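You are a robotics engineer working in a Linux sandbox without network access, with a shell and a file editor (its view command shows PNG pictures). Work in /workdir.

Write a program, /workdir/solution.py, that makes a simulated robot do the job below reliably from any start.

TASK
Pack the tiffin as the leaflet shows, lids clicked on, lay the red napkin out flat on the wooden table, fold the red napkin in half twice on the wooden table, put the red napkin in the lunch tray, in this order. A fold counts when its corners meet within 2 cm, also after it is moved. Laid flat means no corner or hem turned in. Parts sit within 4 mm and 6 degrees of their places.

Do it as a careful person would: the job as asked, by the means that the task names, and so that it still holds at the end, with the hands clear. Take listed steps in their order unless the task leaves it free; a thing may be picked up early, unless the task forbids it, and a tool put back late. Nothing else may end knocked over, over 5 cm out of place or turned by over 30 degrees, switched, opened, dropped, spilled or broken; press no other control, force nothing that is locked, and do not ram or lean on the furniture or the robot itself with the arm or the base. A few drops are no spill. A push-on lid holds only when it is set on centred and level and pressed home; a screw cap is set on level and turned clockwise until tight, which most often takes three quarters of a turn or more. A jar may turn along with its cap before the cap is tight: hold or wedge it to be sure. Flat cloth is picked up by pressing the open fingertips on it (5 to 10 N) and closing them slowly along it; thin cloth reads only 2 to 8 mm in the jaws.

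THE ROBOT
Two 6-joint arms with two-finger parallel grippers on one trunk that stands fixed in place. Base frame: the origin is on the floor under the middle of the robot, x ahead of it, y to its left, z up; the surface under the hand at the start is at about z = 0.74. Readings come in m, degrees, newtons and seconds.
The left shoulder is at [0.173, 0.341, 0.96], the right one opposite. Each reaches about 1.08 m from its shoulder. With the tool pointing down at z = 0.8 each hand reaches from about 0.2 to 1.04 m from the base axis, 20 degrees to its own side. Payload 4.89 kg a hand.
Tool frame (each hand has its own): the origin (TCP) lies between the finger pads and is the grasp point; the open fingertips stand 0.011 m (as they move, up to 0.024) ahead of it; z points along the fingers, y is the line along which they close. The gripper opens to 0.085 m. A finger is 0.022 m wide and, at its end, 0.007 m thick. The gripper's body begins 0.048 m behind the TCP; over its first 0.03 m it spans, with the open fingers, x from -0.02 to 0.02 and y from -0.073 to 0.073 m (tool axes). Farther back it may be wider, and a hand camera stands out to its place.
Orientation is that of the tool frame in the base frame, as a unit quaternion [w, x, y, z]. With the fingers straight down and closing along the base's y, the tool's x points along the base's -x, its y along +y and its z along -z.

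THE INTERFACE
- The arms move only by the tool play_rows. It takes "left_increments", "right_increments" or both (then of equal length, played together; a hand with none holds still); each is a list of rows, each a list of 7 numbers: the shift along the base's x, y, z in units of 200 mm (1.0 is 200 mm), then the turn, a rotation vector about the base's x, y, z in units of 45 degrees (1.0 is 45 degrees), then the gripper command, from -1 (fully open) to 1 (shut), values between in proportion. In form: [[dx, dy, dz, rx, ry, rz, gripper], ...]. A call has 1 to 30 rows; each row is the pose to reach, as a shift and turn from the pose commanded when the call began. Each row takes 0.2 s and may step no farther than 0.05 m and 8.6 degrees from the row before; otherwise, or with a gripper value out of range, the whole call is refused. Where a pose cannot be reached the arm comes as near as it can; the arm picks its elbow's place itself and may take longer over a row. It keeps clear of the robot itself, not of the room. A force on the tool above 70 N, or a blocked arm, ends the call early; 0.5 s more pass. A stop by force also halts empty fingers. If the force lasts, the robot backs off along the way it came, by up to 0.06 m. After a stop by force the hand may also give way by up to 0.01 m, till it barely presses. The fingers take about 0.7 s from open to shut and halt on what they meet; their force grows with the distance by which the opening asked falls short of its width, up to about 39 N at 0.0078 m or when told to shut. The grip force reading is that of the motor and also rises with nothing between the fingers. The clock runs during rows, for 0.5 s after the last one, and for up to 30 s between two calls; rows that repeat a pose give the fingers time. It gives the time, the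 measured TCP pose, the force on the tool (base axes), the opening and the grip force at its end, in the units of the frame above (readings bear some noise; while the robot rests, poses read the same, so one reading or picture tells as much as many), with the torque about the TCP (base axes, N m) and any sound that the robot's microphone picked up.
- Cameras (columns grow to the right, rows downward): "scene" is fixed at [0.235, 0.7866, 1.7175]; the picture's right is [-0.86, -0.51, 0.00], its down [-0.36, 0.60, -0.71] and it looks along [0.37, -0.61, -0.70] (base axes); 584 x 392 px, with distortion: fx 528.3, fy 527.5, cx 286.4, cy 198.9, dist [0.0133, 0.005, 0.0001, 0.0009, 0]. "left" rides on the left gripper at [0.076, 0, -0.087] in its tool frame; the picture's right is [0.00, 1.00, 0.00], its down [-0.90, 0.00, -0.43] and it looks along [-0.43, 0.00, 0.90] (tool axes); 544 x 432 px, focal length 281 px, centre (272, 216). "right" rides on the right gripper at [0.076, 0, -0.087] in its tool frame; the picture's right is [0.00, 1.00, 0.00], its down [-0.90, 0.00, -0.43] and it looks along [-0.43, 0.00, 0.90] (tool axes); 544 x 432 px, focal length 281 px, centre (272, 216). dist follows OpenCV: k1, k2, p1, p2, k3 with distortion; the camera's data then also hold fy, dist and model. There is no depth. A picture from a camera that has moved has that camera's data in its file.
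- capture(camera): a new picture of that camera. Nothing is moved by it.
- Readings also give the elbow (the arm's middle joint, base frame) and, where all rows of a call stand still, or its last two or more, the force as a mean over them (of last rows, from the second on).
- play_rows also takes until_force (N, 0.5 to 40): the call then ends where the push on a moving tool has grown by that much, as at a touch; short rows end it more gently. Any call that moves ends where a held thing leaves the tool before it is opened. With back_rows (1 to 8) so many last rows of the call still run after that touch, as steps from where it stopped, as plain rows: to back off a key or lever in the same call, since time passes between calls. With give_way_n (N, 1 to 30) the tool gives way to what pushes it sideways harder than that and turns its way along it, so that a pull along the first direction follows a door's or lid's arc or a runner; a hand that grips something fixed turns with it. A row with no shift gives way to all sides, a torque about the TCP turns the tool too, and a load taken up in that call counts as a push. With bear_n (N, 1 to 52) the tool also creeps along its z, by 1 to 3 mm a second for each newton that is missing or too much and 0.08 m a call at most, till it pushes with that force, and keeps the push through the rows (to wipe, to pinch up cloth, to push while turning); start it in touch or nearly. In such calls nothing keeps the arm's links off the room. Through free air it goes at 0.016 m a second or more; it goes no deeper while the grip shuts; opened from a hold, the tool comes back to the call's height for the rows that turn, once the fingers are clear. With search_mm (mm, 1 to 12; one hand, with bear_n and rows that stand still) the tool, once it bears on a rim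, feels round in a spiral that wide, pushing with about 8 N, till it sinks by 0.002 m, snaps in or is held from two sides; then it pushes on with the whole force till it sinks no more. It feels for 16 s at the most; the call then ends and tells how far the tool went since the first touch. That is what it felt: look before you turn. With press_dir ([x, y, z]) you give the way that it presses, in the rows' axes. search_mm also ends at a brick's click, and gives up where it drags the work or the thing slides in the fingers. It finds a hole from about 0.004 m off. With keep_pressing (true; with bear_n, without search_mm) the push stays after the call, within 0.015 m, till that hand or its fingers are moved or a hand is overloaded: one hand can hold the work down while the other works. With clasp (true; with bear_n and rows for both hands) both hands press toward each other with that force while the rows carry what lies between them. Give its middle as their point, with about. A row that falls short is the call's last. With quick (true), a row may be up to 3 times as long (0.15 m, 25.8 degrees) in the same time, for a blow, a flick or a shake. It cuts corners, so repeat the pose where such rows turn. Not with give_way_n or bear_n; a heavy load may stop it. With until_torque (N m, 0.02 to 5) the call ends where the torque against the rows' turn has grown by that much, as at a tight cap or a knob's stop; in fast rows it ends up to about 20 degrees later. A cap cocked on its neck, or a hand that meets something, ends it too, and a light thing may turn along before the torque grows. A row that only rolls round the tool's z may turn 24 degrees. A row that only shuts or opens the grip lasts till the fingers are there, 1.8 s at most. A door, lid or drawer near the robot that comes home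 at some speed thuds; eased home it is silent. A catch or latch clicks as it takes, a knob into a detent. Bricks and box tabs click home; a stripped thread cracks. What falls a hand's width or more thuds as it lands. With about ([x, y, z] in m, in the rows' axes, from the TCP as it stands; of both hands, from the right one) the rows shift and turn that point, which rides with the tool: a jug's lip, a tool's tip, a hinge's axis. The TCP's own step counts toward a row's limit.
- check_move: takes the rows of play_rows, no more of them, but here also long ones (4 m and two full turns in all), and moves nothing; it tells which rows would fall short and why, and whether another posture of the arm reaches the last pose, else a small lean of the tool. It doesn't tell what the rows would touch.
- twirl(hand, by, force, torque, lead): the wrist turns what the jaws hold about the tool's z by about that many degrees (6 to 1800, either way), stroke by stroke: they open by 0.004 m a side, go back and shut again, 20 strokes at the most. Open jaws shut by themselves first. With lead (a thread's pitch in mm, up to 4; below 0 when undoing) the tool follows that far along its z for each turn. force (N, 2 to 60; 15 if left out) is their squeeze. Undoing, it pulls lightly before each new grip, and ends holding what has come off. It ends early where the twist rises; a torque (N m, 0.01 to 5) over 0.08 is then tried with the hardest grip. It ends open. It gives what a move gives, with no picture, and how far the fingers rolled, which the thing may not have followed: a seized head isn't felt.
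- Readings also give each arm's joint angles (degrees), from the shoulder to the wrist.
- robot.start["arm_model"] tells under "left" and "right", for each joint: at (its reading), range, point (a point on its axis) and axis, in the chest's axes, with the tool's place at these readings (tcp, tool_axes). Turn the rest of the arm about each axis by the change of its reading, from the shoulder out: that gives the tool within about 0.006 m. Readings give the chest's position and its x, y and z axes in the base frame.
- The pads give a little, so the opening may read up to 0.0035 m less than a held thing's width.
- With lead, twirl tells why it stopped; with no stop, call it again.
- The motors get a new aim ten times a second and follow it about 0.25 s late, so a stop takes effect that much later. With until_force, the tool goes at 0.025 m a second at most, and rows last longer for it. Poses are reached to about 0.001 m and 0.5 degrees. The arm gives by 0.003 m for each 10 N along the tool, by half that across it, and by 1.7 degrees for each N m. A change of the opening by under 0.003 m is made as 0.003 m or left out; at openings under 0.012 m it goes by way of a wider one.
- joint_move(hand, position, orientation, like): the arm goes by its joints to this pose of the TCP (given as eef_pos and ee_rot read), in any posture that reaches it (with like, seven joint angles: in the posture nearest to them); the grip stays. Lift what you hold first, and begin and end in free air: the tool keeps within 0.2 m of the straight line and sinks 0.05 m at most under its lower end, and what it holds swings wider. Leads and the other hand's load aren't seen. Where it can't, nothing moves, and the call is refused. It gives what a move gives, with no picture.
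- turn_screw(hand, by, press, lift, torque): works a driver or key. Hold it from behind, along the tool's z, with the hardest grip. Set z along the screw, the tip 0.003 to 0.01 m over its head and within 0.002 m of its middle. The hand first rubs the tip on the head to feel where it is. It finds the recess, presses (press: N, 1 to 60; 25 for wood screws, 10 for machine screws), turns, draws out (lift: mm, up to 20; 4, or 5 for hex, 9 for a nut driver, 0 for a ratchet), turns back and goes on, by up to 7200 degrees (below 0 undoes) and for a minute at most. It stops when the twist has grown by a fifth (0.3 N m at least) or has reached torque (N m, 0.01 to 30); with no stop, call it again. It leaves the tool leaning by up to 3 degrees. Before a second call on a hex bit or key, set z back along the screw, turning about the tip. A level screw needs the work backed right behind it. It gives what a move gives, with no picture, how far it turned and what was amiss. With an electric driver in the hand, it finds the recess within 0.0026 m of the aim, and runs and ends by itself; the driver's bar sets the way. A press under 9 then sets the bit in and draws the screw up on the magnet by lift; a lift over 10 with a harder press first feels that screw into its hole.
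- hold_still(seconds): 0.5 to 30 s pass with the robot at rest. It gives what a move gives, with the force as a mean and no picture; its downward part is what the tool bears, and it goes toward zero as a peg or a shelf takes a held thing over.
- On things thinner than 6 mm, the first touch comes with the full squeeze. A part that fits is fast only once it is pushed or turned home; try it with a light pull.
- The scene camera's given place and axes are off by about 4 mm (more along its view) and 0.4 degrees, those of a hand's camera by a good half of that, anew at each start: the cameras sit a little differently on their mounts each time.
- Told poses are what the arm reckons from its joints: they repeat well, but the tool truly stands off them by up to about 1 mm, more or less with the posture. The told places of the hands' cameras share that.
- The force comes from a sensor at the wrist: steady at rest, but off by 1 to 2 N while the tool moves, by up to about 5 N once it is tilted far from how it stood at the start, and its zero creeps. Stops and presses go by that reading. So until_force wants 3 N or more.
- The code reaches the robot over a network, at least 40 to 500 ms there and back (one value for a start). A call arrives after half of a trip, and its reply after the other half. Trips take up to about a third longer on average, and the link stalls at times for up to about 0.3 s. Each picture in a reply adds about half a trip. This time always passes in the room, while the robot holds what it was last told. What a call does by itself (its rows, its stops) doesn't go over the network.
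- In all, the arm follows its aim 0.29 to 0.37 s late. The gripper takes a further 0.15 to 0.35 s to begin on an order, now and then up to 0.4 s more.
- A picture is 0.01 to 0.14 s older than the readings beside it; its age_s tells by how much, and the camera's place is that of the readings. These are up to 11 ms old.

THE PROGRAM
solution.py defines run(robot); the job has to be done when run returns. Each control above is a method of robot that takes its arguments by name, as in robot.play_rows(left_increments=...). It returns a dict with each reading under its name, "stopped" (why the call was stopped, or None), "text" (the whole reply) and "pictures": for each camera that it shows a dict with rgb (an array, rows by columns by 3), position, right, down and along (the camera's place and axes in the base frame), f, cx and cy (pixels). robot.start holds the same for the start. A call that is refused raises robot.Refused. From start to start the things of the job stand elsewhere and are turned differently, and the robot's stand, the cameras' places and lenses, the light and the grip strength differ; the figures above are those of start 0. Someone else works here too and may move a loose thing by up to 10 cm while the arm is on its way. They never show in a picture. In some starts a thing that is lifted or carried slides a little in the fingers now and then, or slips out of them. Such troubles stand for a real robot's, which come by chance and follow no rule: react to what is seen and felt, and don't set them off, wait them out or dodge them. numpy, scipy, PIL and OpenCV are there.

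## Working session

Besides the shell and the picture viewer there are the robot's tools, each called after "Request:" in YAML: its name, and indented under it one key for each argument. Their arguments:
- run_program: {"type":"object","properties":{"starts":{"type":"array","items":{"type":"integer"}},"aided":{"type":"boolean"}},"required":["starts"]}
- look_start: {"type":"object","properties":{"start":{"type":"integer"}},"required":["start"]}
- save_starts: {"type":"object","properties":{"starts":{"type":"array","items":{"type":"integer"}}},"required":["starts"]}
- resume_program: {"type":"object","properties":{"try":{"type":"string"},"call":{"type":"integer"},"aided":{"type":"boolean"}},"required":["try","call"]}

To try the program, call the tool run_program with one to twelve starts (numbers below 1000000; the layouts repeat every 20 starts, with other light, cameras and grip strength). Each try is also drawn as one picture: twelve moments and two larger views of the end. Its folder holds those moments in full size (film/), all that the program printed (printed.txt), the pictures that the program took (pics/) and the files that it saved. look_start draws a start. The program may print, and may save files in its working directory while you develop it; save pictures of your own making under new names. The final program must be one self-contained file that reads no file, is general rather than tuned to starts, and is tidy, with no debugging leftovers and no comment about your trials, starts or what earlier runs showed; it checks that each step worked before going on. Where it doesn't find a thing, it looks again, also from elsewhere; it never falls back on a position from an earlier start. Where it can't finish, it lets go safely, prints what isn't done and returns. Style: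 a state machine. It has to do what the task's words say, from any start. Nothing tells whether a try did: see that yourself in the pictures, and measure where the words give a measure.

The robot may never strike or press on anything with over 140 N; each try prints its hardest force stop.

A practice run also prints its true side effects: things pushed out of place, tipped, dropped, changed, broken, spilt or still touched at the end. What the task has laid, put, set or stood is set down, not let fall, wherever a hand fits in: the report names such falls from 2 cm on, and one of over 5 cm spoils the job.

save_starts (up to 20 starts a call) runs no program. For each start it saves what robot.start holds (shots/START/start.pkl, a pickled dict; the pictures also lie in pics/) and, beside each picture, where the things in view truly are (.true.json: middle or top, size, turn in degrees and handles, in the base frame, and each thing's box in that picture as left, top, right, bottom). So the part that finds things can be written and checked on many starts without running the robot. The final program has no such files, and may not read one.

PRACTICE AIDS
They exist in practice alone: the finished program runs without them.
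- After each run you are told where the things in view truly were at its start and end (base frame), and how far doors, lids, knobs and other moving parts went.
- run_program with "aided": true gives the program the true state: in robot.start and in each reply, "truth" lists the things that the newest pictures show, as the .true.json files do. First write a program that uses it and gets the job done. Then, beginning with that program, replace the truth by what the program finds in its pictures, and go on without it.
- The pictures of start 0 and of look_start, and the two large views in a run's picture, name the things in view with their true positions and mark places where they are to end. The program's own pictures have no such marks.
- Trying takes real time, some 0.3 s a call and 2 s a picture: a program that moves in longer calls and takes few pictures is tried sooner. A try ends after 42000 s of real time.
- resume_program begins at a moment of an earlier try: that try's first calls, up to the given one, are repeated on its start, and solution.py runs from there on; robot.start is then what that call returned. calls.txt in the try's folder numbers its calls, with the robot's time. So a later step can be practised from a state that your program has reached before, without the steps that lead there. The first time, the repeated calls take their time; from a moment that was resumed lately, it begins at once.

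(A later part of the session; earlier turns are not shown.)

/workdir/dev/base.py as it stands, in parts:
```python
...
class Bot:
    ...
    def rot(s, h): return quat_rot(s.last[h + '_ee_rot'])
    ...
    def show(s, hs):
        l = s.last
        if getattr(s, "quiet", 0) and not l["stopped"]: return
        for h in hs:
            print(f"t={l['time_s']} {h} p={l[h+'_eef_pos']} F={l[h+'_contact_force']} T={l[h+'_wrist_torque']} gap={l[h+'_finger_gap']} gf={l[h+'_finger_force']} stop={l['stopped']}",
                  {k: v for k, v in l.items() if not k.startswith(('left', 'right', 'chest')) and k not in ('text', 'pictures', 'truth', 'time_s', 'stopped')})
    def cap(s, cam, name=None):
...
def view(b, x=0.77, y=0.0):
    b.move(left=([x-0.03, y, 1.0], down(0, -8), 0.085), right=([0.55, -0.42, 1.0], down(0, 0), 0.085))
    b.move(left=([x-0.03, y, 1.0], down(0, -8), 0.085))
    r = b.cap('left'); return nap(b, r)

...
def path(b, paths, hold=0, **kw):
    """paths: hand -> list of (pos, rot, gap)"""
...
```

Request:
run_program:
  starts: [23,24,25,26,28,29,30,31,32,35,36,39]
  aided: true

```text
start 23: the program ran to its end; ended at 22 s after 20 calls; force stops 0; side effects: none; picture: runs/020_start23/film.png
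truly, at the start (base frame, m): bottom tiffin tin middle [0.576, 0.169, 0.771], turned -90.0 degrees; mini mayo tub middle [0.46, 0.103, 0.76], turned 32.0 degrees; cooling ring middle [0.581, 0.301, 0.758], turned -90.0 degrees; cutlet tin middle [0.714, 0.169, 0.773], turned -90.0 degrees; white tub lid middle [0.443, 0.223, 0.755], turned 40.0 degrees; tiffin lid middle [0.714, 0.299, 0.765], turned -90.0 degrees; red napkin middle [0.634, -0.093, 0.754], its own corners [[0.801, -0.009, 0.741], [0.794, -0.189, 0.744], [0.469, -0.178, 0.741], [0.473, -0.013, 0.742]], 40% lying open; wooden table top [0.792, -0.095, 0.74], turned -90.0 degrees; lunch tray top [0.591, -0.423, 0.744], turned -90.0 degrees; tiffin board middle [0.606, 0.233, 0.744], turned -90.0 degrees; lunch tray middle [0.591, -0.423, 0.749], turned -90.0 degrees; tiffin leaflet middle [0.981, 0.025, 0.873], turned -90.0 degrees
truly, at the end (base frame, m): bottom tiffin tin middle [0.576, 0.169, 0.771], turned -90.0 degrees; mini mayo tub middle [0.46, 0.103, 0.76], turned 32.0 degrees; cooling ring middle [0.581, 0.301, 0.758], turned -90.0 degrees; cutlet tin middle [0.714, 0.169, 0.773], turned -90.0 degrees; white tub lid middle [0.443, 0.223, 0.755], turned 40.0 degrees; tiffin lid middle [0.714, 0.299, 0.765], turned -90.0 degrees; red napkin middle [0.634, -0.093, 0.754], its own corners [[0.801, -0.009, 0.741], [0.794, -0.189, 0.744], [0.469, -0.178, 0.741], [0.473, -0.013, 0.742]], 40% lying open; wooden table top [0.792, -0.095, 0.74], turned -90.0 degrees; lunch tray top [0.591, -0.423, 0.744], turned -90.0 degrees; tiffin board middle [0.606, 0.233, 0.744], turned -90.0 degrees; lunch tray middle [0.591, -0.423, 0.749], turned -90.0 degrees

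start 24: the program ran to its end; ended at 35 s after 20 calls; force stops 0; side effects: none; picture: runs/020_start24/film.png
truly, at the start (base frame, m): bottom tiffin tin middle [0.724, 0.169, 0.771], turned -91.0 degrees; mini mayo tub middle [0.609, 0.326, 0.762], turned 130.0 degrees; cooling ring middle [0.731, 0.301, 0.758], turned -91.0 degrees; cutlet tin middle [0.862, 0.166, 0.773], turned -91.0 degrees; white tub lid middle [0.597, 0.098, 0.751], turned -172.0 degrees; tiffin lid middle [0.864, 0.296, 0.765], turned -91.0 degrees; red napkin middle [0.784, -0.093, 0.754], its own corners [[0.951, -0.009, 0.741], [0.944, -0.188, 0.744], [0.619, -0.178, 0.741], [0.623, -0.013, 0.742]], 40% lying open; wooden table top [0.943, -0.095, 0.74], turned -90.0 degrees; lunch tray top [0.741, -0.423, 0.744], turned -90.0 degrees; lunch tray middle [0.741, -0.423, 0.749], turned -90.0 degrees
truly, at the end (base frame, m): bottom tiffin tin middle [0.724, 0.169, 0.771], turned -91.0 degrees; mini mayo tub middle [0.609, 0.326, 0.762], turned 130.0 degrees; cooling ring middle [0.731, 0.301, 0.758], turned -91.0 degrees; cutlet tin middle [0.862, 0.166, 0.773], turned -91.0 degrees; white tub lid middle [0.597, 0.098, 0.751], turned -172.0 degrees; tiffin lid middle [0.864, 0.296, 0.765], turned -91.0 degrees; red napkin middle [0.784, -0.093, 0.754], its own corners [[0.951, -0.009, 0.741], [0.944, -0.188, 0.744], [0.619, -0.178, 0.741], [0.623, -0.013, 0.742]], 40% lying open; wooden table top [0.943, -0.095, 0.74], turned -90.0 degrees; lunch tray top [0.741, -0.423, 0.744], turned -90.0 degrees; tiffin board middle [0.755, 0.232, 0.744], turned -91.0 degrees; lunch tray middle [0.741, -0.423, 0.749], turned -90.0 degrees

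start 25: the program ran to its end; ended at 22 s after 20 calls; force stops 0; side effects: none; picture: runs/020_start25/film.png
truly, at the start (base frame, m): bottom tiffin tin middle [0.726, 0.277, 0.771], turned -90.0 degrees; mini mayo tub middle [0.581, 0.424, 0.759], turned 161.0 degrees; cooling ring middle [0.731, 0.409, 0.758], turned -90.0 degrees; cutlet tin middle [0.864, 0.277, 0.773], turned -90.0 degrees; white tub lid middle [0.592, 0.307, 0.755], turned -14.0 degrees; tiffin lid middle [0.864, 0.407, 0.765], turned -90.0 degrees; red napkin middle [0.784, 0.007, 0.754], its own corners [[0.951, 0.091, 0.741], [0.944, -0.089, 0.744], [0.619, -0.078, 0.741], [0.623, 0.087, 0.742]], 40% lying open; wooden table top [0.942, 0.005, 0.74], turned -90.0 degrees; lunch tray middle [0.741, -0.323, 0.749], turned -90.0 degrees; tiffin board middle [0.756, 0.341, 0.744], turned -90.0 degrees
truly, at the end (base frame, m): bottom tiffin tin middle [0.726, 0.277, 0.771], turned -90.0 degrees; mini mayo tub middle [0.581, 0.424, 0.759], turned 161.0 degrees; cooling ring middle [0.731, 0.409, 0.758], turned -90.0 degrees; cutlet tin middle [0.864, 0.277, 0.773], turned -90.0 degrees; white tub lid middle [0.592, 0.307, 0.755], turned -14.0 degrees; tiffin lid middle [0.864, 0.407, 0.765], turned -90.0 degrees; red napkin middle [0.784, 0.007, 0.754], its own corners [[0.951, 0.091, 0.741], [0.944, -0.089, 0.744], [0.619, -0.078, 0.741], [0.623, 0.087, 0.742]], 40% lying open; wooden table top [0.942, 0.005, 0.74], turned -90.0 degrees; lunch tray top [0.741, -0.323, 0.744], turned -90.0 degrees; tiffin board middle [0.756, 0.341, 0.744], turned -90.0 degrees; lunch tray middle [0.741, -0.323, 0.749], turned -90.0 degrees

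start 26: the program ran to its end; ended at 27 s after 20 calls; force stops 0; side effects: none; picture: runs/020_start26/film.png
truly, at the start (base frame, m): bottom tiffin tin middle [0.626, 0.219, 0.771], turned -90.0 degrees; mini mayo tub middle [0.507, 0.302, 0.762], turned -4.0 degrees; cooling ring middle [0.631, 0.351, 0.758], turned -90.0 degrees; cutlet tin middle [0.764, 0.219, 0.773], turned -90.0 degrees; white tub lid middle [0.507, 0.149, 0.752], turned -59.0 degrees; tiffin lid middle [0.764, 0.349, 0.765], turned -90.0 degrees; red napkin middle [0.684, -0.043, 0.754], its own corners [[0.851, 0.041, 0.741], [0.844, -0.138, 0.744], [0.519, -0.128, 0.741], [0.523, 0.037, 0.742]], 40% lying open; wooden table top [0.843, -0.045, 0.74], turned -90.0 degrees; lunch tray top [0.641, -0.373, 0.744], turned -90.0 degrees; tiffin board middle [0.656, 0.283, 0.744], turned -90.0 degrees; lunch tray middle [0.641, -0.373, 0.749], turned -90.0 degrees
truly, at the end (base frame, m): bottom tiffin tin middle [0.626, 0.219, 0.771], turned -90.0 degrees; mini mayo tub middle [0.507, 0.302, 0.762], turned -4.0 degrees; cooling ring middle [0.631, 0.351, 0.758], turned -90.0 degrees; cutlet tin middle [0.764, 0.219, 0.773], turned -90.0 degrees; white tub lid middle [0.507, 0.149, 0.752], turned -59.0 degrees; tiffin lid middle [0.764, 0.349, 0.765], turned -90.0 degrees; red napkin middle [0.684, -0.043, 0.754], its own corners [[0.851, 0.041, 0.741], [0.844, -0.138, 0.744], [0.519, -0.128, 0.741], [0.523, 0.037, 0.742]], 40% lying open; wooden table top [0.843, -0.045, 0.74], turned -90.0 degrees; lunch tray top [0.641, -0.373, 0.744], turned -90.0 degrees; tiffin board middle [0.656, 0.283, 0.744], turned -90.0 degrees; lunch tray middle [0.641, -0.373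, 0.749], turned -90.0 degrees

start 28: the program ran to its end; ended at 27 s after 20 calls; force stops 0; side effects: none; picture: runs/020_start28/film.png
truly, at the start (base frame, m): bottom tiffin tin middle [0.626, 0.169, 0.771], turned -90.0 degrees; mini mayo tub middle [0.48, 0.306, 0.759], turned 49.0 degrees; cooling ring middle [0.631, 0.301, 0.758], turned -90.0 degrees; cutlet tin middle [0.764, 0.169, 0.773], turned -90.0 degrees; white tub lid middle [0.511, 0.089, 0.751], turned 173.0 degrees; tiffin lid middle [0.764, 0.299, 0.765], turned -90.0 degrees; red napkin middle [0.684, -0.093, 0.754], its own corners [[0.851, -0.009, 0.741], [0.844, -0.189, 0.744], [0.519, -0.178, 0.741], [0.523, -0.013, 0.742]], 40% lying open; wooden table top [0.842, -0.095, 0.74], turned -90.0 degrees; lunch tray top [0.641, -0.423, 0.744], turned -90.0 degrees; lunch tray middle [0.641, -0.423, 0.749], turned -90.0 degrees; tiffin board middle [0.656, 0.233, 0.744], turned -90.0 degrees
truly, at the end (base frame, m): bottom tiffin tin middle [0.626, 0.169, 0.771], turned -90.0 degrees; mini mayo tub middle [0.48, 0.306, 0.759], turned 49.0 degrees; cooling ring middle [0.631, 0.301, 0.758], turned -90.0 degrees; cutlet tin middle [0.764, 0.169, 0.773], turned -90.0 degrees; white tub lid middle [0.511, 0.089, 0.751], turned 173.0 degrees; tiffin lid middle [0.764, 0.299, 0.765], turned -90.0 degrees; red napkin middle [0.684, -0.093, 0.754], its own corners [[0.851, -0.009, 0.741], [0.844, -0.189, 0.744], [0.519, -0.178, 0.741], [0.523, -0.013, 0.742]], 40% lying open; wooden table top [0.842, -0.095, 0.74], turned -90.0 degrees; lunch tray top [0.641, -0.423, 0.744], turned -90.0 degrees; tiffin board middle [0.656, 0.233, 0.744], turned -90.0 degrees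; lunch tray middle [0.641, -0.423, 0.749], turned -90.0 degrees

start 29: the program ran to its end; ended at 26 s after 20 calls; force stops 0; side effects: none; picture: runs/020_start29/film.png
truly, at the start (base frame, m): bottom tiffin tin middle [0.526, 0.319, 0.771], turned -90.0 degrees; mini mayo tub middle [0.425, 0.401, 0.762], turned -75.0 degrees; cooling ring middle [0.531, 0.451, 0.758], turned -90.0 degrees; cutlet tin middle [0.664, 0.319, 0.773], turned -90.0 degrees; white tub lid middle [0.389, 0.257, 0.751], turned -57.0 degrees; tiffin lid middle [0.664, 0.449, 0.765], turned -90.0 degrees; red napkin middle [0.584, 0.057, 0.754], its own corners [[0.751, 0.141, 0.741], [0.744, -0.039, 0.744], [0.419, -0.028, 0.741], [0.423, 0.137, 0.742]], 40% lying open; wooden table top [0.742, 0.055, 0.74], turned -90.0 degrees; lunch tray top [0.541, -0.273, 0.744], turned -90.0 degrees; tiffin board middle [0.556, 0.383, 0.744], turned -90.0 degrees; lunch tray middle [0.541, -0.273, 0.749], turned -90.0 degrees; tiffin leaflet middle [0.931, 0.175, 0.873], turned -90.0 degrees
truly, at the end (base frame, m): bottom tiffin tin middle [0.526, 0.319, 0.771], turned -90.0 degrees; mini mayo tub middle [0.425, 0.401, 0.762], turned -75.0 degrees; cooling ring middle [0.531, 0.451, 0.758], turned -90.0 degrees; cutlet tin middle [0.664, 0.319, 0.773], turned -90.0 degrees; white tub lid middle [0.389, 0.257, 0.751], turned -57.0 degrees; tiffin lid middle [0.664, 0.449, 0.765], turned -90.0 degrees; red napkin middle [0.584, 0.057, 0.754], its own corners [[0.751, 0.141, 0.741], [0.744, -0.039, 0.744], [0.419, -0.028, 0.741], [0.423, 0.137, 0.742]], 40% lying open; wooden table top [0.742, 0.055, 0.74], turned -90.0 degrees; lunch tray top [0.541,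 -0.273, 0.744], turned -90.0 degrees; tiffin board middle [0.556, 0.383, 0.744], turned -90.0 degrees; lunch tray middle [0.541, -0.273, 0.749], turned -90.0 degrees

start 30: the program ran to its end; ended at 21 s after 20 calls; force stops 0; side effects: none; picture: runs/020_start30/film.png
truly, at the start (base frame, m): bottom tiffin tin middle [0.607, 0.177, 0.768], turned 86.0 degrees; mini mayo tub middle [0.529, 0.448, 0.76], turned 50.0 degrees; cooling ring middle [0.679, 0.405, 0.758], turned -89.0 degrees; cutlet tin middle [0.813, 0.274, 0.773], turned -89.0 degrees; white tub lid middle [0.575, 0.286, 0.755], turned -89.0 degrees; tiffin lid middle [0.812, 0.404, 0.765], turned -89.0 degrees; red napkin middle [0.734, 0.007, 0.754], its own corners [[0.901, 0.091, 0.741], [0.894, -0.088, 0.744], [0.569, -0.078, 0.741], [0.573, 0.087, 0.742]], 40% lying open; wooden table top [0.892, 0.005, 0.74], turned -90.0 degrees; lunch tray top [0.691, -0.323, 0.744], turned -90.0 degrees; lunch tray middle [0.691, -0.323, 0.749], turned -90.0 degrees; tiffin board middle [0.705, 0.337, 0.744], turned -89.0 degrees
truly, at the end (base frame, m): bottom tiffin tin middle [0.607, 0.177, 0.768], turned 86.0 degrees; mini mayo tub middle [0.529, 0.448, 0.76], turned 50.0 degrees; cooling ring middle [0.679, 0.405, 0.758], turned -89.0 degrees; cutlet tin middle [0.813, 0.274, 0.773], turned -89.0 degrees; white tub lid middle [0.575, 0.286, 0.755], turned -89.0 degrees; tiffin lid middle [0.812, 0.404, 0.765], turned -89.0 degrees; red napkin middle [0.734, 0.007, 0.754], its own corners [[0.901, 0.091, 0.741], [0.894, -0.088, 0.744], [0.569, -0.078, 0.741], [0.573, 0.087, 0.742]], 40% lying open; wooden table top [0.892, 0.005, 0.74], turned -90.0 degrees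; lunch tray top [0.691, -0.323, 0.744], turned -90.0 degrees; tiffin board middle [0.705, 0.337, 0.744], turned -89.0 degrees; lunch tray middle [0.691, -0.323, 0.749], turned -90.0 degrees

start 31: the program ran to its end; ended at 30 s after 20 calls; force stops 0; side effects: none; picture: runs/020_start31/film.png
truly, at the start (base frame, m): bottom tiffin tin middle [0.577, 0.216, 0.771], turned -87.0 degrees; mini mayo tub middle [0.472, 0.372, 0.762], turned -89.0 degrees; cooling ring middle [0.576, 0.348, 0.758], turned -87.0 degrees; cutlet tin middle [0.715, 0.223, 0.773], turned -87.0 degrees; white tub lid middle [0.438, 0.252, 0.754], turned 176.0 degrees; tiffin lid middle [0.709, 0.353, 0.765], turned -87.0 degrees; red napkin middle [0.634, -0.043, 0.754], its own corners [[0.801, 0.041, 0.741], [0.794, -0.139, 0.744], [0.469, -0.128, 0.741], [0.473, 0.037, 0.742]], 40% lying open; wooden table top [0.792, -0.045, 0.74], turned -90.0 degrees; lunch tray top [0.591, -0.373, 0.744], turned -90.0 degrees; tiffin board middle [0.604, 0.282, 0.744], turned -87.0 degrees; lunch tray middle [0.591, -0.373, 0.749], turned -90.0 degrees
truly, at the end (base frame, m): bottom tiffin tin middle [0.577, 0.216, 0.771], turned -87.0 degrees; mini mayo tub middle [0.472, 0.372, 0.762], turned -89.0 degrees; cooling ring middle [0.576, 0.348, 0.758], turned -87.0 degrees; cutlet tin middle [0.715, 0.223, 0.773], turned -87.0 degrees; white tub lid middle [0.438, 0.252, 0.754], turned 176.0 degrees; tiffin lid middle [0.709, 0.353, 0.765], turned -87.0 degrees; red napkin middle [0.634, -0.043, 0.754], its own corners [[0.801, 0.041, 0.741], [0.794, -0.139, 0.744], [0.469, -0.128, 0.741], [0.473, 0.037, 0.742]], 40% lying open; wooden table top [0.792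, -0.045, 0.74], turned -90.0 degrees; lunch tray top [0.591, -0.373, 0.744], turned -90.0 degrees; tiffin board middle [0.604, 0.282, 0.744], turned -87.0 degrees; lunch tray middle [0.591, -0.373, 0.749], turned -90.0 degrees

start 32: the program ran to its end; ended at 21 s after 20 calls; force stops 0; side effects: none; picture: runs/020_start32/film.png
truly, at the start (base frame, m): bottom tiffin tin middle [0.626, 0.319, 0.771], turned -90.0 degrees; mini mayo tub middle [0.482, 0.408, 0.76], turned -43.0 degrees; cooling ring middle [0.631, 0.451, 0.758], turned -90.0 degrees; cutlet tin middle [0.764, 0.319, 0.773], turned -90.0 degrees; white tub lid middle [0.526, 0.333, 0.755], turned -90.0 degrees; tiffin lid middle [0.764, 0.449, 0.765], turned -90.0 degrees; red napkin middle [0.684, 0.057, 0.754], its own corners [[0.851, 0.141, 0.741], [0.844, -0.039, 0.744], [0.519, -0.028, 0.741], [0.523, 0.137, 0.742]], 40% lying open; wooden table top [0.842, 0.055, 0.74], turned -90.0 degrees; lunch tray top [0.641, -0.273, 0.744], turned -90.0 degrees; lunch tray middle [0.641, -0.273, 0.749], turned -90.0 degrees; tiffin board middle [0.656, 0.383, 0.744], turned -90.0 degrees
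truly, at the end (base frame, m): bottom tiffin tin middle [0.626, 0.319, 0.771], turned -90.0 degrees; mini mayo tub middle [0.482, 0.408, 0.76], turned -43.0 degrees; cooling ring middle [0.631, 0.451, 0.758], turned -90.0 degrees; cutlet tin middle [0.764, 0.319, 0.773], turned -90.0 degrees; white tub lid middle [0.526, 0.333, 0.755], turned -90.0 degrees; tiffin lid middle [0.764, 0.449, 0.765], turned -90.0 degrees; red napkin middle [0.684, 0.057, 0.754], its own corners [[0.851, 0.141, 0.741], [0.844, -0.039, 0.744], [0.519, -0.028, 0.741], [0.523, 0.137, 0.742]], 40% lying open; wooden table top [0.842, 0.055, 0.74], turned -90.0 degrees; lunch tray top [0.641, -0.273, 0.744], turned -90.0 degrees; tiffin board middle [0.656, 0.383, 0.744], turned -90.0 degrees; lunch tray middle [0.641, -0.273, 0.749], turned -90.0 degrees

start 35: the program ran to its end; ended at 23 s after 20 calls; force stops 0; side effects: none; picture: runs/020_start35/film.png
truly, at the start (base frame, m): bottom tiffin tin middle [0.576, 0.169, 0.771], turned -90.0 degrees; mini mayo tub middle [0.438, 0.098, 0.759], turned -68.0 degrees; cooling ring middle [0.581, 0.301, 0.758], turned -90.0 degrees; cutlet tin middle [0.714, 0.169, 0.773], turned -90.0 degrees; white tub lid middle [0.478, 0.334, 0.755], turned 176.0 degrees; tiffin lid middle [0.714, 0.299, 0.765], turned -90.0 degrees; red napkin middle [0.634, -0.093, 0.754], its own corners [[0.801, -0.009, 0.741], [0.794, -0.189, 0.744], [0.469, -0.178, 0.741], [0.473, -0.013, 0.742]], 40% lying open; wooden table top [0.792, -0.095, 0.74], turned -90.0 degrees; lunch tray top [0.591, -0.423, 0.744], turned -90.0 degrees; tiffin board middle [0.606, 0.233, 0.744], turned -90.0 degrees; lunch tray middle [0.591,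 -0.423, 0.749], turned -90.0 degrees
truly, at the end (base frame, m): bottom tiffin tin middle [0.576, 0.169, 0.771], turned -90.0 degrees; mini mayo tub middle [0.438, 0.098, 0.759], turned -68.0 degrees; cooling ring middle [0.581, 0.301, 0.758], turned -90.0 degrees; cutlet tin middle [0.714, 0.169, 0.773], turned -90.0 degrees; white tub lid middle [0.478, 0.334, 0.755], turned 176.0 degrees; tiffin lid middle [0.714, 0.299, 0.765], turned -90.0 degrees; red napkin middle [0.634, -0.093, 0.754], its own corners [[0.801, -0.009, 0.741], [0.794, -0.189, 0.744], [0.469, -0.178, 0.741], [0.473, -0.013, 0.742]], 40% lying open; lunch tray top [0.591, -0.423, 0.744], turned -90.0 degrees; tiffin board middle [0.606, 0.233, 0.744], turned -90.0 degrees; lunch tray middle [0.591, -0.423, 0.749], turned -90.0 degrees

start 36: the program ran to its end; ended at 20 s after 20 calls; force stops 0; side effects: none; picture: runs/020_start36/film.png
truly, at the start (base frame, m): bottom tiffin tin middle [0.599, 0.126, 0.771], turned -49.0 degrees; mini mayo tub middle [0.543, 0.335, 0.762], turned -146.0 degrees; cooling ring middle [0.681, 0.301, 0.758], turned -90.0 degrees; cutlet tin middle [0.814, 0.169, 0.773], turned -90.0 degrees; white tub lid middle [0.556, 0.25, 0.755], turned 65.0 degrees; tiffin lid middle [0.814, 0.299, 0.765], turned -90.0 degrees; red napkin middle [0.734, -0.093, 0.754], its own corners [[0.901, -0.009, 0.741], [0.894, -0.189, 0.744], [0.569, -0.178, 0.741], [0.573, -0.013, 0.742]], 40% lying open; wooden table top [0.892, -0.095, 0.74], turned -90.0 degrees; lunch tray top [0.691, -0.423, 0.744], turned -90.0 degrees; tiffin board middle [0.706, 0.233, 0.744], turned -90.0 degrees; lunch tray middle [0.691, -0.423, 0.749], turned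 -90.0 degrees
truly, at the end (base frame, m): bottom tiffin tin middle [0.599, 0.126, 0.771], turned -49.0 degrees; mini mayo tub middle [0.543, 0.335, 0.762], turned -146.0 degrees; cooling ring middle [0.681, 0.301, 0.758], turned -90.0 degrees; cutlet tin middle [0.814, 0.169, 0.773], turned -90.0 degrees; white tub lid middle [0.556, 0.25, 0.755], turned 65.0 degrees; tiffin lid middle [0.814, 0.299, 0.765], turned -90.0 degrees; red napkin middle [0.734, -0.093, 0.754], its own corners [[0.901, -0.009, 0.741], [0.894, -0.189, 0.744], [0.569, -0.178, 0.741], [0.573, -0.013, 0.742]], 40% lying open; wooden table top [0.892, -0.095, 0.74], turned -90.0 degrees; lunch tray top [0.691, -0.423, 0.744], turned -90.0 degrees; tiffin board middle [0.706, 0.233, 0.744], turned -90.0 degrees; lunch tray middle [0.691, -0.423, 0.749], turned -90.0 degrees

start 39: the program ran to its end; ended at 24 s after 20 calls; force stops 0; side effects: none; picture: runs/020_start39/film.png
truly, at the start (base frame, m): bottom tiffin tin middle [0.576, 0.169, 0.771], turned -90.0 degrees; mini mayo tub middle [0.449, 0.321, 0.762], turned 167.0 degrees; cooling ring middle [0.581, 0.301, 0.758], turned -90.0 degrees; cutlet tin middle [0.714, 0.169, 0.773], turned -90.0 degrees; white tub lid middle [0.444, 0.11, 0.752], turned -18.0 degrees; tiffin lid middle [0.714, 0.299, 0.765], turned -90.0 degrees; red napkin middle [0.634, -0.093, 0.754], its own corners [[0.801, -0.009, 0.741], [0.794, -0.189, 0.744], [0.469, -0.178, 0.741], [0.473, -0.013, 0.742]], 40% lying open; wooden table top [0.792, -0.095, 0.74], turned -90.0 degrees; lunch tray top [0.591, -0.423, 0.744], turned -90.0 degrees; lunch tray middle [0.591, -0.423, 0.749], turned -90.0 degrees; tiffin board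 middle [0.606, 0.233, 0.744], turned -90.0 degrees; tiffin leaflet middle [0.981, 0.025, 0.873], turned -90.0 degrees
truly, at the end (base frame, m): bottom tiffin tin middle [0.576, 0.169, 0.771], turned -90.0 degrees; mini mayo tub middle [0.449, 0.321, 0.762], turned 167.0 degrees; cooling ring middle [0.581, 0.301, 0.758], turned -90.0 degrees; cutlet tin middle [0.714, 0.169, 0.773], turned -90.0 degrees; white tub lid middle [0.444, 0.11, 0.752], turned -18.0 degrees; tiffin lid middle [0.714, 0.299, 0.765], turned -90.0 degrees; red napkin middle [0.634, -0.093, 0.754], its own corners [[0.801, -0.009, 0.741], [0.794, -0.189, 0.744], [0.469, -0.178, 0.741], [0.473, -0.013, 0.742]], 40% lying open; wooden table top [0.792, -0.095, 0.74], turned -90.0 degrees; lunch tray top [0.591, -0.423, 0.744], turned -90.0 degrees; tiffin board middle [0.606, 0.233, 0.744], turned -90.0 degrees; lunch tray middle [0.591, -0.423, 0.749], turned -90.0 degrees
```

```bash
cd /workdir && cat > dev/pk.py <<'E'
"""montage of saved captures: pk.py out cols scale files..."""
import sys, pickle, cv2, numpy as np
def sheet(ims, cols, out='/workdir/v/a.png'):
    H=max(i.shape[0] for i in ims); W=max(i.shape[1] for i in ims)
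    ims=[cv2.copyMakeBorder(i,0,H-i.shape[0],0,W-i.shape[1],0) for i in ims]
    while len(ims)%cols: ims.append(np.zeros_like(ims[0]))
    cv2.imwrite(out,np.vstack([np.hstack(ims[i:i+cols]) for i in range(0,len(ims),cols)]))
def label(im, t):
    im=np.ascontiguousarray(im); cv2.putText(im,str(t),(3,14),0,0.5,(0,255,0),1); return im
if __name__=='__main__':
    ims=[]
    for f in sys.argv[3:]:
        p=next(iter(pickle.load(open(f,'rb'))['pictures'].values()))
        im=np.array(p['rgb'])[::-1,::-1,::-1].copy(); s=float(sys.argv[2])
        ims.append(label(cv2.resize(im,None,fx=s,fy=s,interpolation=cv2.INTER_AREA if s<1 else cv2.INTER_CUBIC),f.split('start')[1][:-4]))
    sheet(ims,int(sys.argv[1]))
E
python3 dev/pk.py 4 0.85 runs/020*/cap_surveyL.pkl; python3 - <<'E'
import pickle,glob
for f in sorted(glob.glob('/workdir/runs/020*/cap_surveyL.pkl')):
    p=pickle.load(open(f,'rb'))['pictures']['left']; print({k:v for k,v in p.items() if k not in('rgb','right','down','along')},p['rgb'].shape,p['rgb'].dtype)
E
```

```text
{'position': array([0.424 , 0.2689, 1.1874]), 'f': 281.0, 'cx': 272.0, 'cy': 216.0, 'age_s': 0.132} (432, 544, 3) uint8
{'position': array([0.4247, 0.2703, 1.1873]), 'f': 281.0, 'cx': 272.0, 'cy': 216.0, 'age_s': 0.043} (432, 544, 3) uint8
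{'position': array([0.425 , 0.2694, 1.1868]), 'f': 281.0, 'cx': 272.0, 'cy': 216.0, 'age_s': 0.03} (432, 544, 3) uint8
{'position': array([0.4237, 0.2688, 1.1872]), 'f': 281.0, 'cx': 272.0, 'cy': 216.0, 'age_s': 0.019} (432, 544, 3) uint8
{'position': array([0.4245, 0.2692, 1.1875]), 'f': 281.0, 'cx': 272.0, 'cy': 216.0, 'age_s': 0.1} (432, 544, 3) uint8
{'position': array([0.4242, 0.2685, 1.1873]), 'f': 281.0, 'cx': 272.0, 'cy': 216.0, 'age_s': 0.04} (432, 544, 3) uint8
{'position': array([0.4238, 0.2683, 1.1869]), 'f': 281.0, 'cx': 272.0, 'cy': 216.0, 'age_s': 0.093} (432, 544, 3) uint8
{'position': array([0.4235, 0.2696, 1.187 ]), 'f': 281.0, 'cx': 272.0, 'cy': 216.0, 'age_s': 0.024} (432, 544, 3) uint8
{'position': array([0.4238, 0.268 , 1.1875]), 'f': 281.0, 'cx': 272.0, 'cy': 216.0, 'age_s': 0.02} (432, 544, 3) uint8
{'position': array([0.4236, 0.269 , 1.187 ]), 'f': 281.0, 'cx': 272.0, 'cy': 216.0, 'age_s': 0.081} (432, 544, 3) uint8
{'position': array([0.4237, 0.2691, 1.1876]), 'f': 281.0, 'cx': 272.0, 'cy': 216.0, 'age_s': 0.035} (432, 544, 3) uint8
{'position': array([0.4237, 0.2698, 1.1867]), 'f': 281.0, 'cx': 272.0, 'cy': 216.0, 'age_s': 0.04} (432, 544, 3) uint8
```

View /workdir/v/a.png

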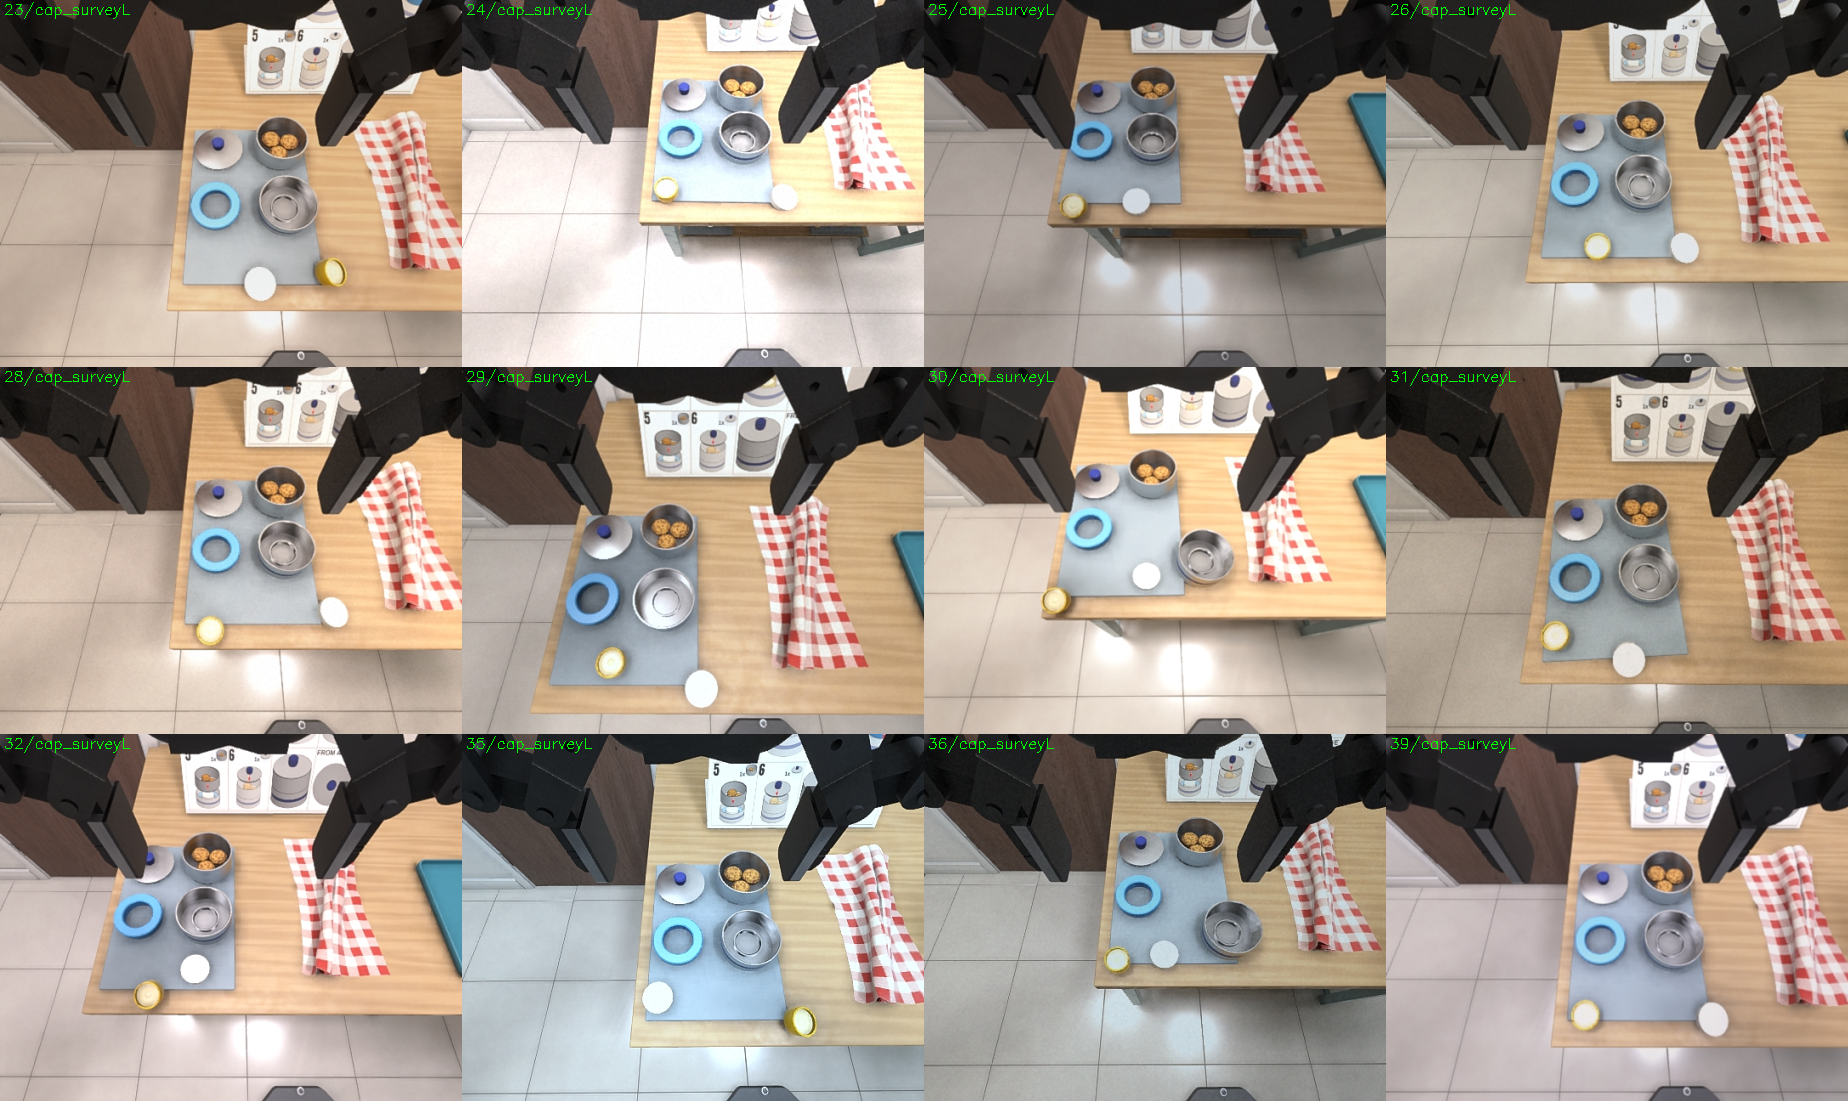

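```bash
cd /workdir && python3 - <<'E'
import sys; sys.path.insert(0,'dev')
from pk import *
import glob
ims=[]
for n in ['mini_mayo_tub','white_tub_lid','bottom_tiffin_tin','cutlet_tin','tiffin_lid','cooling_ring']:
  for s in [23,24,25,28,29,30,31,35]:
    p=pickle.load(open(f'runs/020_start{s}/cap_{n}.pkl','rb'))['pictures']['left']
    im=np.array(p['rgb'])[::-1,::-1,::-1][115:335,162:382]
    ims.append(label(im,s))
sheet(ims,8)
E
```

```text
(no output)
```

View /workdir/v/a.png

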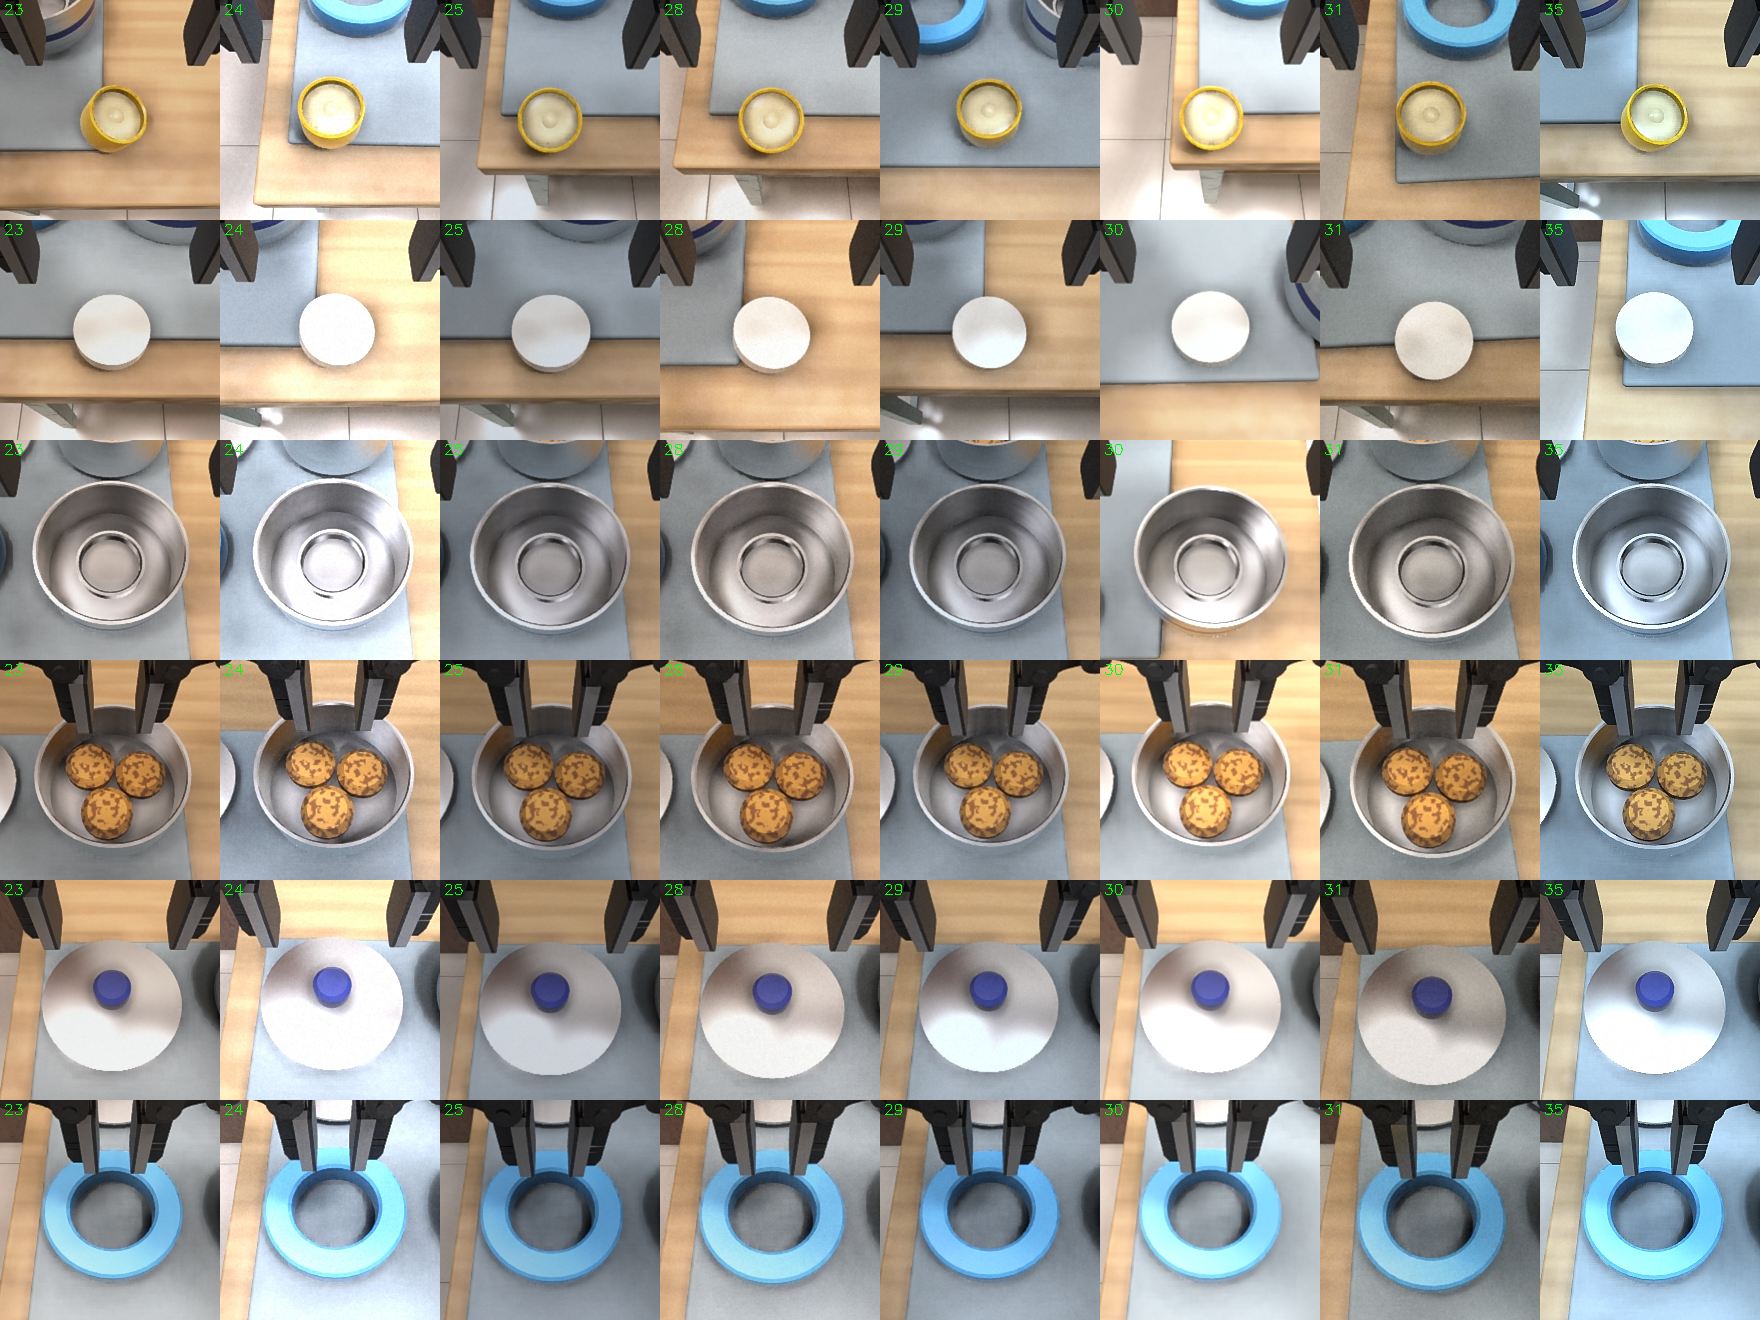

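```bash
mkdir -p /workdir/src && cd /workdir && cat > src/a_head.py <<'E'
"""Packs the tiffin, lays the napkin out flat, folds it twice and puts it in the tray.

Lengths are in metres and in the base frame, angles in degrees, forces in newtons.
"""
from dataclasses import dataclass
from typing import Callable

import cv2
import numpy as np
from scipy import ndimage
from scipy.optimize import least_squares
from scipy.spatial.transform import Rotation

LEFT, RIGHT = 'left', 'right'
TABLE = 0.740
BOARD = TABLE + 0.008
OPEN = 0.085
UP = np.array([0.0, 0.0, 1.0])


class Trouble(Exception):
    """A step did not work out."""


# ---------------------------------------------------------------- geometry

def at(point, z):
    return np.array([point[0], point[1], z], float)


def length(vector):
    return float(np.linalg.norm(vector))


def unit(vector):
    return np.asarray(vector, float) / max(length(vector), 1e-9)


def heading(vector):
    return float(np.degrees(np.arctan2(vector[1], vector[0])))


def toward(angle):
    return np.array([np.cos(np.radians(angle)), np.sin(np.radians(angle)), 0.0])


def turn(axis, angle):
    return Rotation.from_rotvec(unit(axis) * angle, degrees=True)


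def swing(start, end):
    """The shortest turn that takes one unit vector to another."""
    return turn(np.cross(start, end), np.degrees(np.arccos(np.clip(start @ end, -1, 1))))


def down(yaw=0.0):
    """Fingers straight down; at yaw 0 they close along y and the camera is on the robot's side."""
    return turn(UP, yaw) * turn([0, 1, 0], 180)


def tip_length(gap):
    """How far the fingertips stand ahead of the TCP at this opening."""
    return float(np.interp(gap, [0, 0.02, 0.04, 0.06, 0.073, OPEN], [0.024, 0.024, 0.0228, 0.0193, 0.0158, 0.011]))


def mean_seen(values, axis=-1):
    """Mean of the values that are not NaN; zero where there are none."""
    seen = np.isfinite(values)
    return np.where(seen, values, 0).sum(axis) / np.maximum(seen.sum(axis), 1)


E
cat > src/b_view.py <<'E'
# ---------------------------------------------------------------- pictures

class View:
    """A hand camera's picture. What the fingers hide, or lies outside it, reads as NaN."""

    def __init__(self, picture, tcp, rot, gap, mount):
        self.picture, self.tcp, self.rot = picture, tcp, rot
        self.remount(mount)
        self.rgb = cv2.GaussianBlur(np.asarray(picture['rgb'], np.float32), (0, 0), 0.7)
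        self.rgb[self._fingers(gap)] = np.nan

    def remount(self, mount):
        """Corrects the told camera pose by a shift and a turn in the camera's own axes."""
        axes = np.column_stack([self.picture[key] for key in ('right', 'down', 'along')])
        self.origin = np.asarray(self.picture['position']) + axes @ mount[:3]
        self.axes = axes @ Rotation.from_rotvec(mount[3:]).as_matrix()

    def _fingers(self, gap):
        inner, tip = gap / 2 - 0.002, tip_length(gap) + 0.002
        sections = [(tip, 0.013, inner, inner + 0.012), (tip - 0.036, 0.013, inner, inner + 0.021),
                    (tip - 0.042, 0.021, inner, inner + 0.034), (-0.06, 0.021, 0.004, 0.078)]
        mask = np.zeros(self.rgb.shape[:2], np.uint8)
        for side in (-1, 1):
            for pair in zip(sections, sections[1:]):
                box = [[x, side * y, z] for z, half, *span in pair for x in (-half, half) for y in span]
                outline = self.pixels(self.tcp + self.rot.apply(box))
                cv2.fillConvexPoly(mask, cv2.convexHull(outline.astype(np.int32)), 1)
        return mask > 0

    def pixels(self, points):
        local = (points - self.origin) @ self.axes
        depth = np.maximum(local[..., 2:], 1e-3)
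        return local[..., :2] / depth * self.picture['f'] + [self.picture['cx'], self.picture['cy']]

    def on_plane(self, pixels, point, normal):
        """Where the pixels' rays meet a plane."""
        flat = (pixels - [self.picture['cx'], self.picture['cy']]) / self.picture['f']
        rays = np.column_stack([flat, np.ones(len(flat))]) @ self.axes.T
        return self.origin + rays * ((point - self.origin) @ normal / (rays @ normal))[:, None]

    def colours(self, points):
        pixels = self.pixels(points).astype(np.float32).reshape(-1, points.shape[-2], 2)
        rgb = cv2.remap(self.rgb, pixels, None, cv2.INTER_LINEAR, borderValue=(np.nan,) * 3)
        return rgb.reshape(points.shape)


def plan_grid(centre, half, step):
    """A level square of points; its rows run along x and its columns along y."""
    ticks = np.arange(-half, half + step / 2, step)
    return centre + np.stack(np.meshgrid(ticks, ticks, 0.0, indexing='ij'), -1)[:, :, 0]


def grey(rgb):
    return rgb.mean(-1)


def white(rgb):
    return rgb.min(-1)


def yellow(rgb):
    return np.minimum(rgb[..., 0], rgb[..., 1]) - rgb[..., 2]


def orange(rgb):
    return rgb[..., 0] - rgb[..., 2]


def cyan(rgb):
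    return np.minimum(rgb[..., 1], rgb[..., 2]) - rgb[..., 0]


def navy(rgb):
    return rgb[..., 2] - np.maximum(rgb[..., 0], rgb[..., 1]) - np.abs(rgb[..., 0] - rgb[..., 1])


E
cat > src/c_rims.py <<'E'
# ---------------------------------------------------------------- finding the tiffin's parts

@dataclass
class Disc:
    """Where a round part is: the middle of its rim and the way its axis points."""
    centre: np.ndarray
    axis: np.ndarray

    @property
    def tilt(self):
        return float(np.degrees(np.arccos(min(self.axis[2], 1.0))))

    def spokes(self, count):
        angles = np.linspace(0, 2 * np.pi, count, endpoint=False)
        return swing(UP, self.axis).apply(np.column_stack([np.cos(angles), np.sin(angles), 0 * angles]))

    def numbers(self):
        return np.r_[self.centre, self.axis[:2] / self.axis[2]]

    @staticmethod
    def of(numbers):
        return Disc(np.array(numbers[:3]), unit([numbers[3], numbers[4], 1.0]))


def bright_line(channel):
    return lambda inside, on, outside: channel(on) - (channel(inside) + channel(outside)) / 2


def bright_face(channel):
    return lambda inside, on, outside: channel(inside) - channel(outside)


def any_border(inside, on, outside):
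    return np.abs(inside - outside).max(-1)


@dataclass(frozen=True)
class Part:
    name: str
    radius: float       # of the rim that is traced
    height: float       # of that rim over the part's foot
    edge: Callable      # how much the colours inside, on and outside a circle look like that rim
    face: Callable      # how much the colours at fractions of the radius look like this part
    wall: float = 0.0   # how far the outline drops where the side wall faces the camera


TIN = Part('bottom tin', 0.0507, 0.046, bright_line(grey),
           lambda band: 30 - band(orange, 0.75, 0.9))
TUB = Part('mayo tub', 0.0209, 0.028, bright_line(yellow),
           lambda band: band(yellow, 0.85, 1.1) - np.maximum(band(yellow, 0, 0.55), band(yellow, 1.5, 1.8)))
TUB_LID = Part('tub lid', 0.026, 0.0135, bright_face(white),
               lambda band: band(white, 0.45, 0.85) - band(white, 1.15, 1.4))
RING = Part('cooling ring', 0.047, 0.019, bright_face(cyan),
            lambda band: band(cyan, 0.65, 0.95) - np.maximum(band(cyan, 0, 0.3), band(cyan, 1.2, 1.4)), 0.017)
CUTLET_TIN = Part('cutlet tin', 0.0507, 0.050, bright_line(white),
                  lambda band: band(orange, 0, 0.7) - band(orange, 0.9, 1.0))
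LID = Part('tiffin lid', 0.052, 0.008, any_border,
           lambda band: band(navy, 0, 0.45) - band(navy, 0.65, 0.95))


def likely_places(view, part, around, reach):
    """Spots within reach of a point, and at its height, whose colours suit the part; the best first."""
    step = part.radius / 10
    grid = plan_grid(around, reach + 2 * part.radius, step)
    rgb = view.colours(grid)
    seen = np.isfinite(rgb[..., 0]).astype(np.float32)
    radii = np.hypot(*np.mgrid[-18:19, -18:19]) / 10

    def spread(image, inner, outer):
        kernel = ((radii >= inner) & (radii <= outer)).astype(np.float32)
        return cv2.filter2D(image, -1, kernel / kernel.sum())

    def band(channel, inner, outer):
        return spread(np.nan_to_num(channel(rgb)), inner, outer) / np.maximum(spread(seen, inner, outer), 0.05)

    score = part.face(band)
    score[(spread(seen, 0, 1.2) < 0.6) | (np.linalg.norm(grid - around, axis=-1) > reach)] = 0
    return grid, score


E
cat > dev/data.py <<'E'
import pickle, glob, sys
sys.path.insert(0,'/workdir/dev')
from pk import sheet, label
src=''.join(open(f).read() for f in sorted(glob.glob('/workdir/src/*.py')))
open('/workdir/dev/sol.py','w').write(src)
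from sol import *
NAMES={'bottom tiffin tin':TIN,'mini mayo tub':TUB,'white tub lid':TUB_LID,'cooling ring':RING,'cutlet tin':CUTLET_TIN,'tiffin lid':LID}
def load(f, mount=np.zeros(6)):
    r=pickle.load(open(f,'rb')); h,p=next(iter(r['pictures'].items())); s=r['state']; q=s[h+'_ee_rot']
    v=View(p,np.array(s[h+'_eef_pos']),Rotation.from_quat([*q[1:],q[0]]),s[h+'_finger_gap'],r.get('mount',mount))
    t=r.get('truth') or []
    if isinstance(t,dict): t=t.get('things',t)
    v.truth={x['name']:x for x in t}
    return v
def raw(v): return np.ascontiguousarray(np.array(v.picture['rgb'])[:,:,::-1])
def u8(rgb): return np.nan_to_num(rgb).clip(0,255).astype(np.uint8)[:,:,::-1]
E
cd dev && python3 - <<'E'
from data import *
ims=[]
for n in ['mini_mayo_tub','bottom_tiffin_tin','cutlet_tin','tiffin_lid']:
    v=load(f'../runs/020_start25/cap_{n}.pkl'); im=raw(v); m=np.isnan(v.rgb[...,0]); im[m]=im[m]//2+np.array([0,0,100],np.uint8)
    ims.append(cv2.resize(im[::-1,::-1],None,fx=.55,fy=.55))
ims+= [ims[0]*0]*3
for s in (24,30,35):
    v=load(f'../runs/020_start{s}/cap_surveyL.pkl')
    ims.append(u8(v.colours(plan_grid(np.array([0.65,0.25,0.77]),0.45,0.003)))[::-1,::-1])
    for n,p in NAMES.items():
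        g,sc=likely_places(v,p,np.array([0.65,0.25,BOARD+p.height]),0.45-2*p.radius)
        im=cv2.resize(np.clip(sc*4,0,255).astype(np.uint8)[::-1,::-1],(301,301))
        ims.append(label(cv2.cvtColor(im,cv2.COLOR_GRAY2BGR),n))
sheet(ims,7)
E
```

```text
(no output)
```

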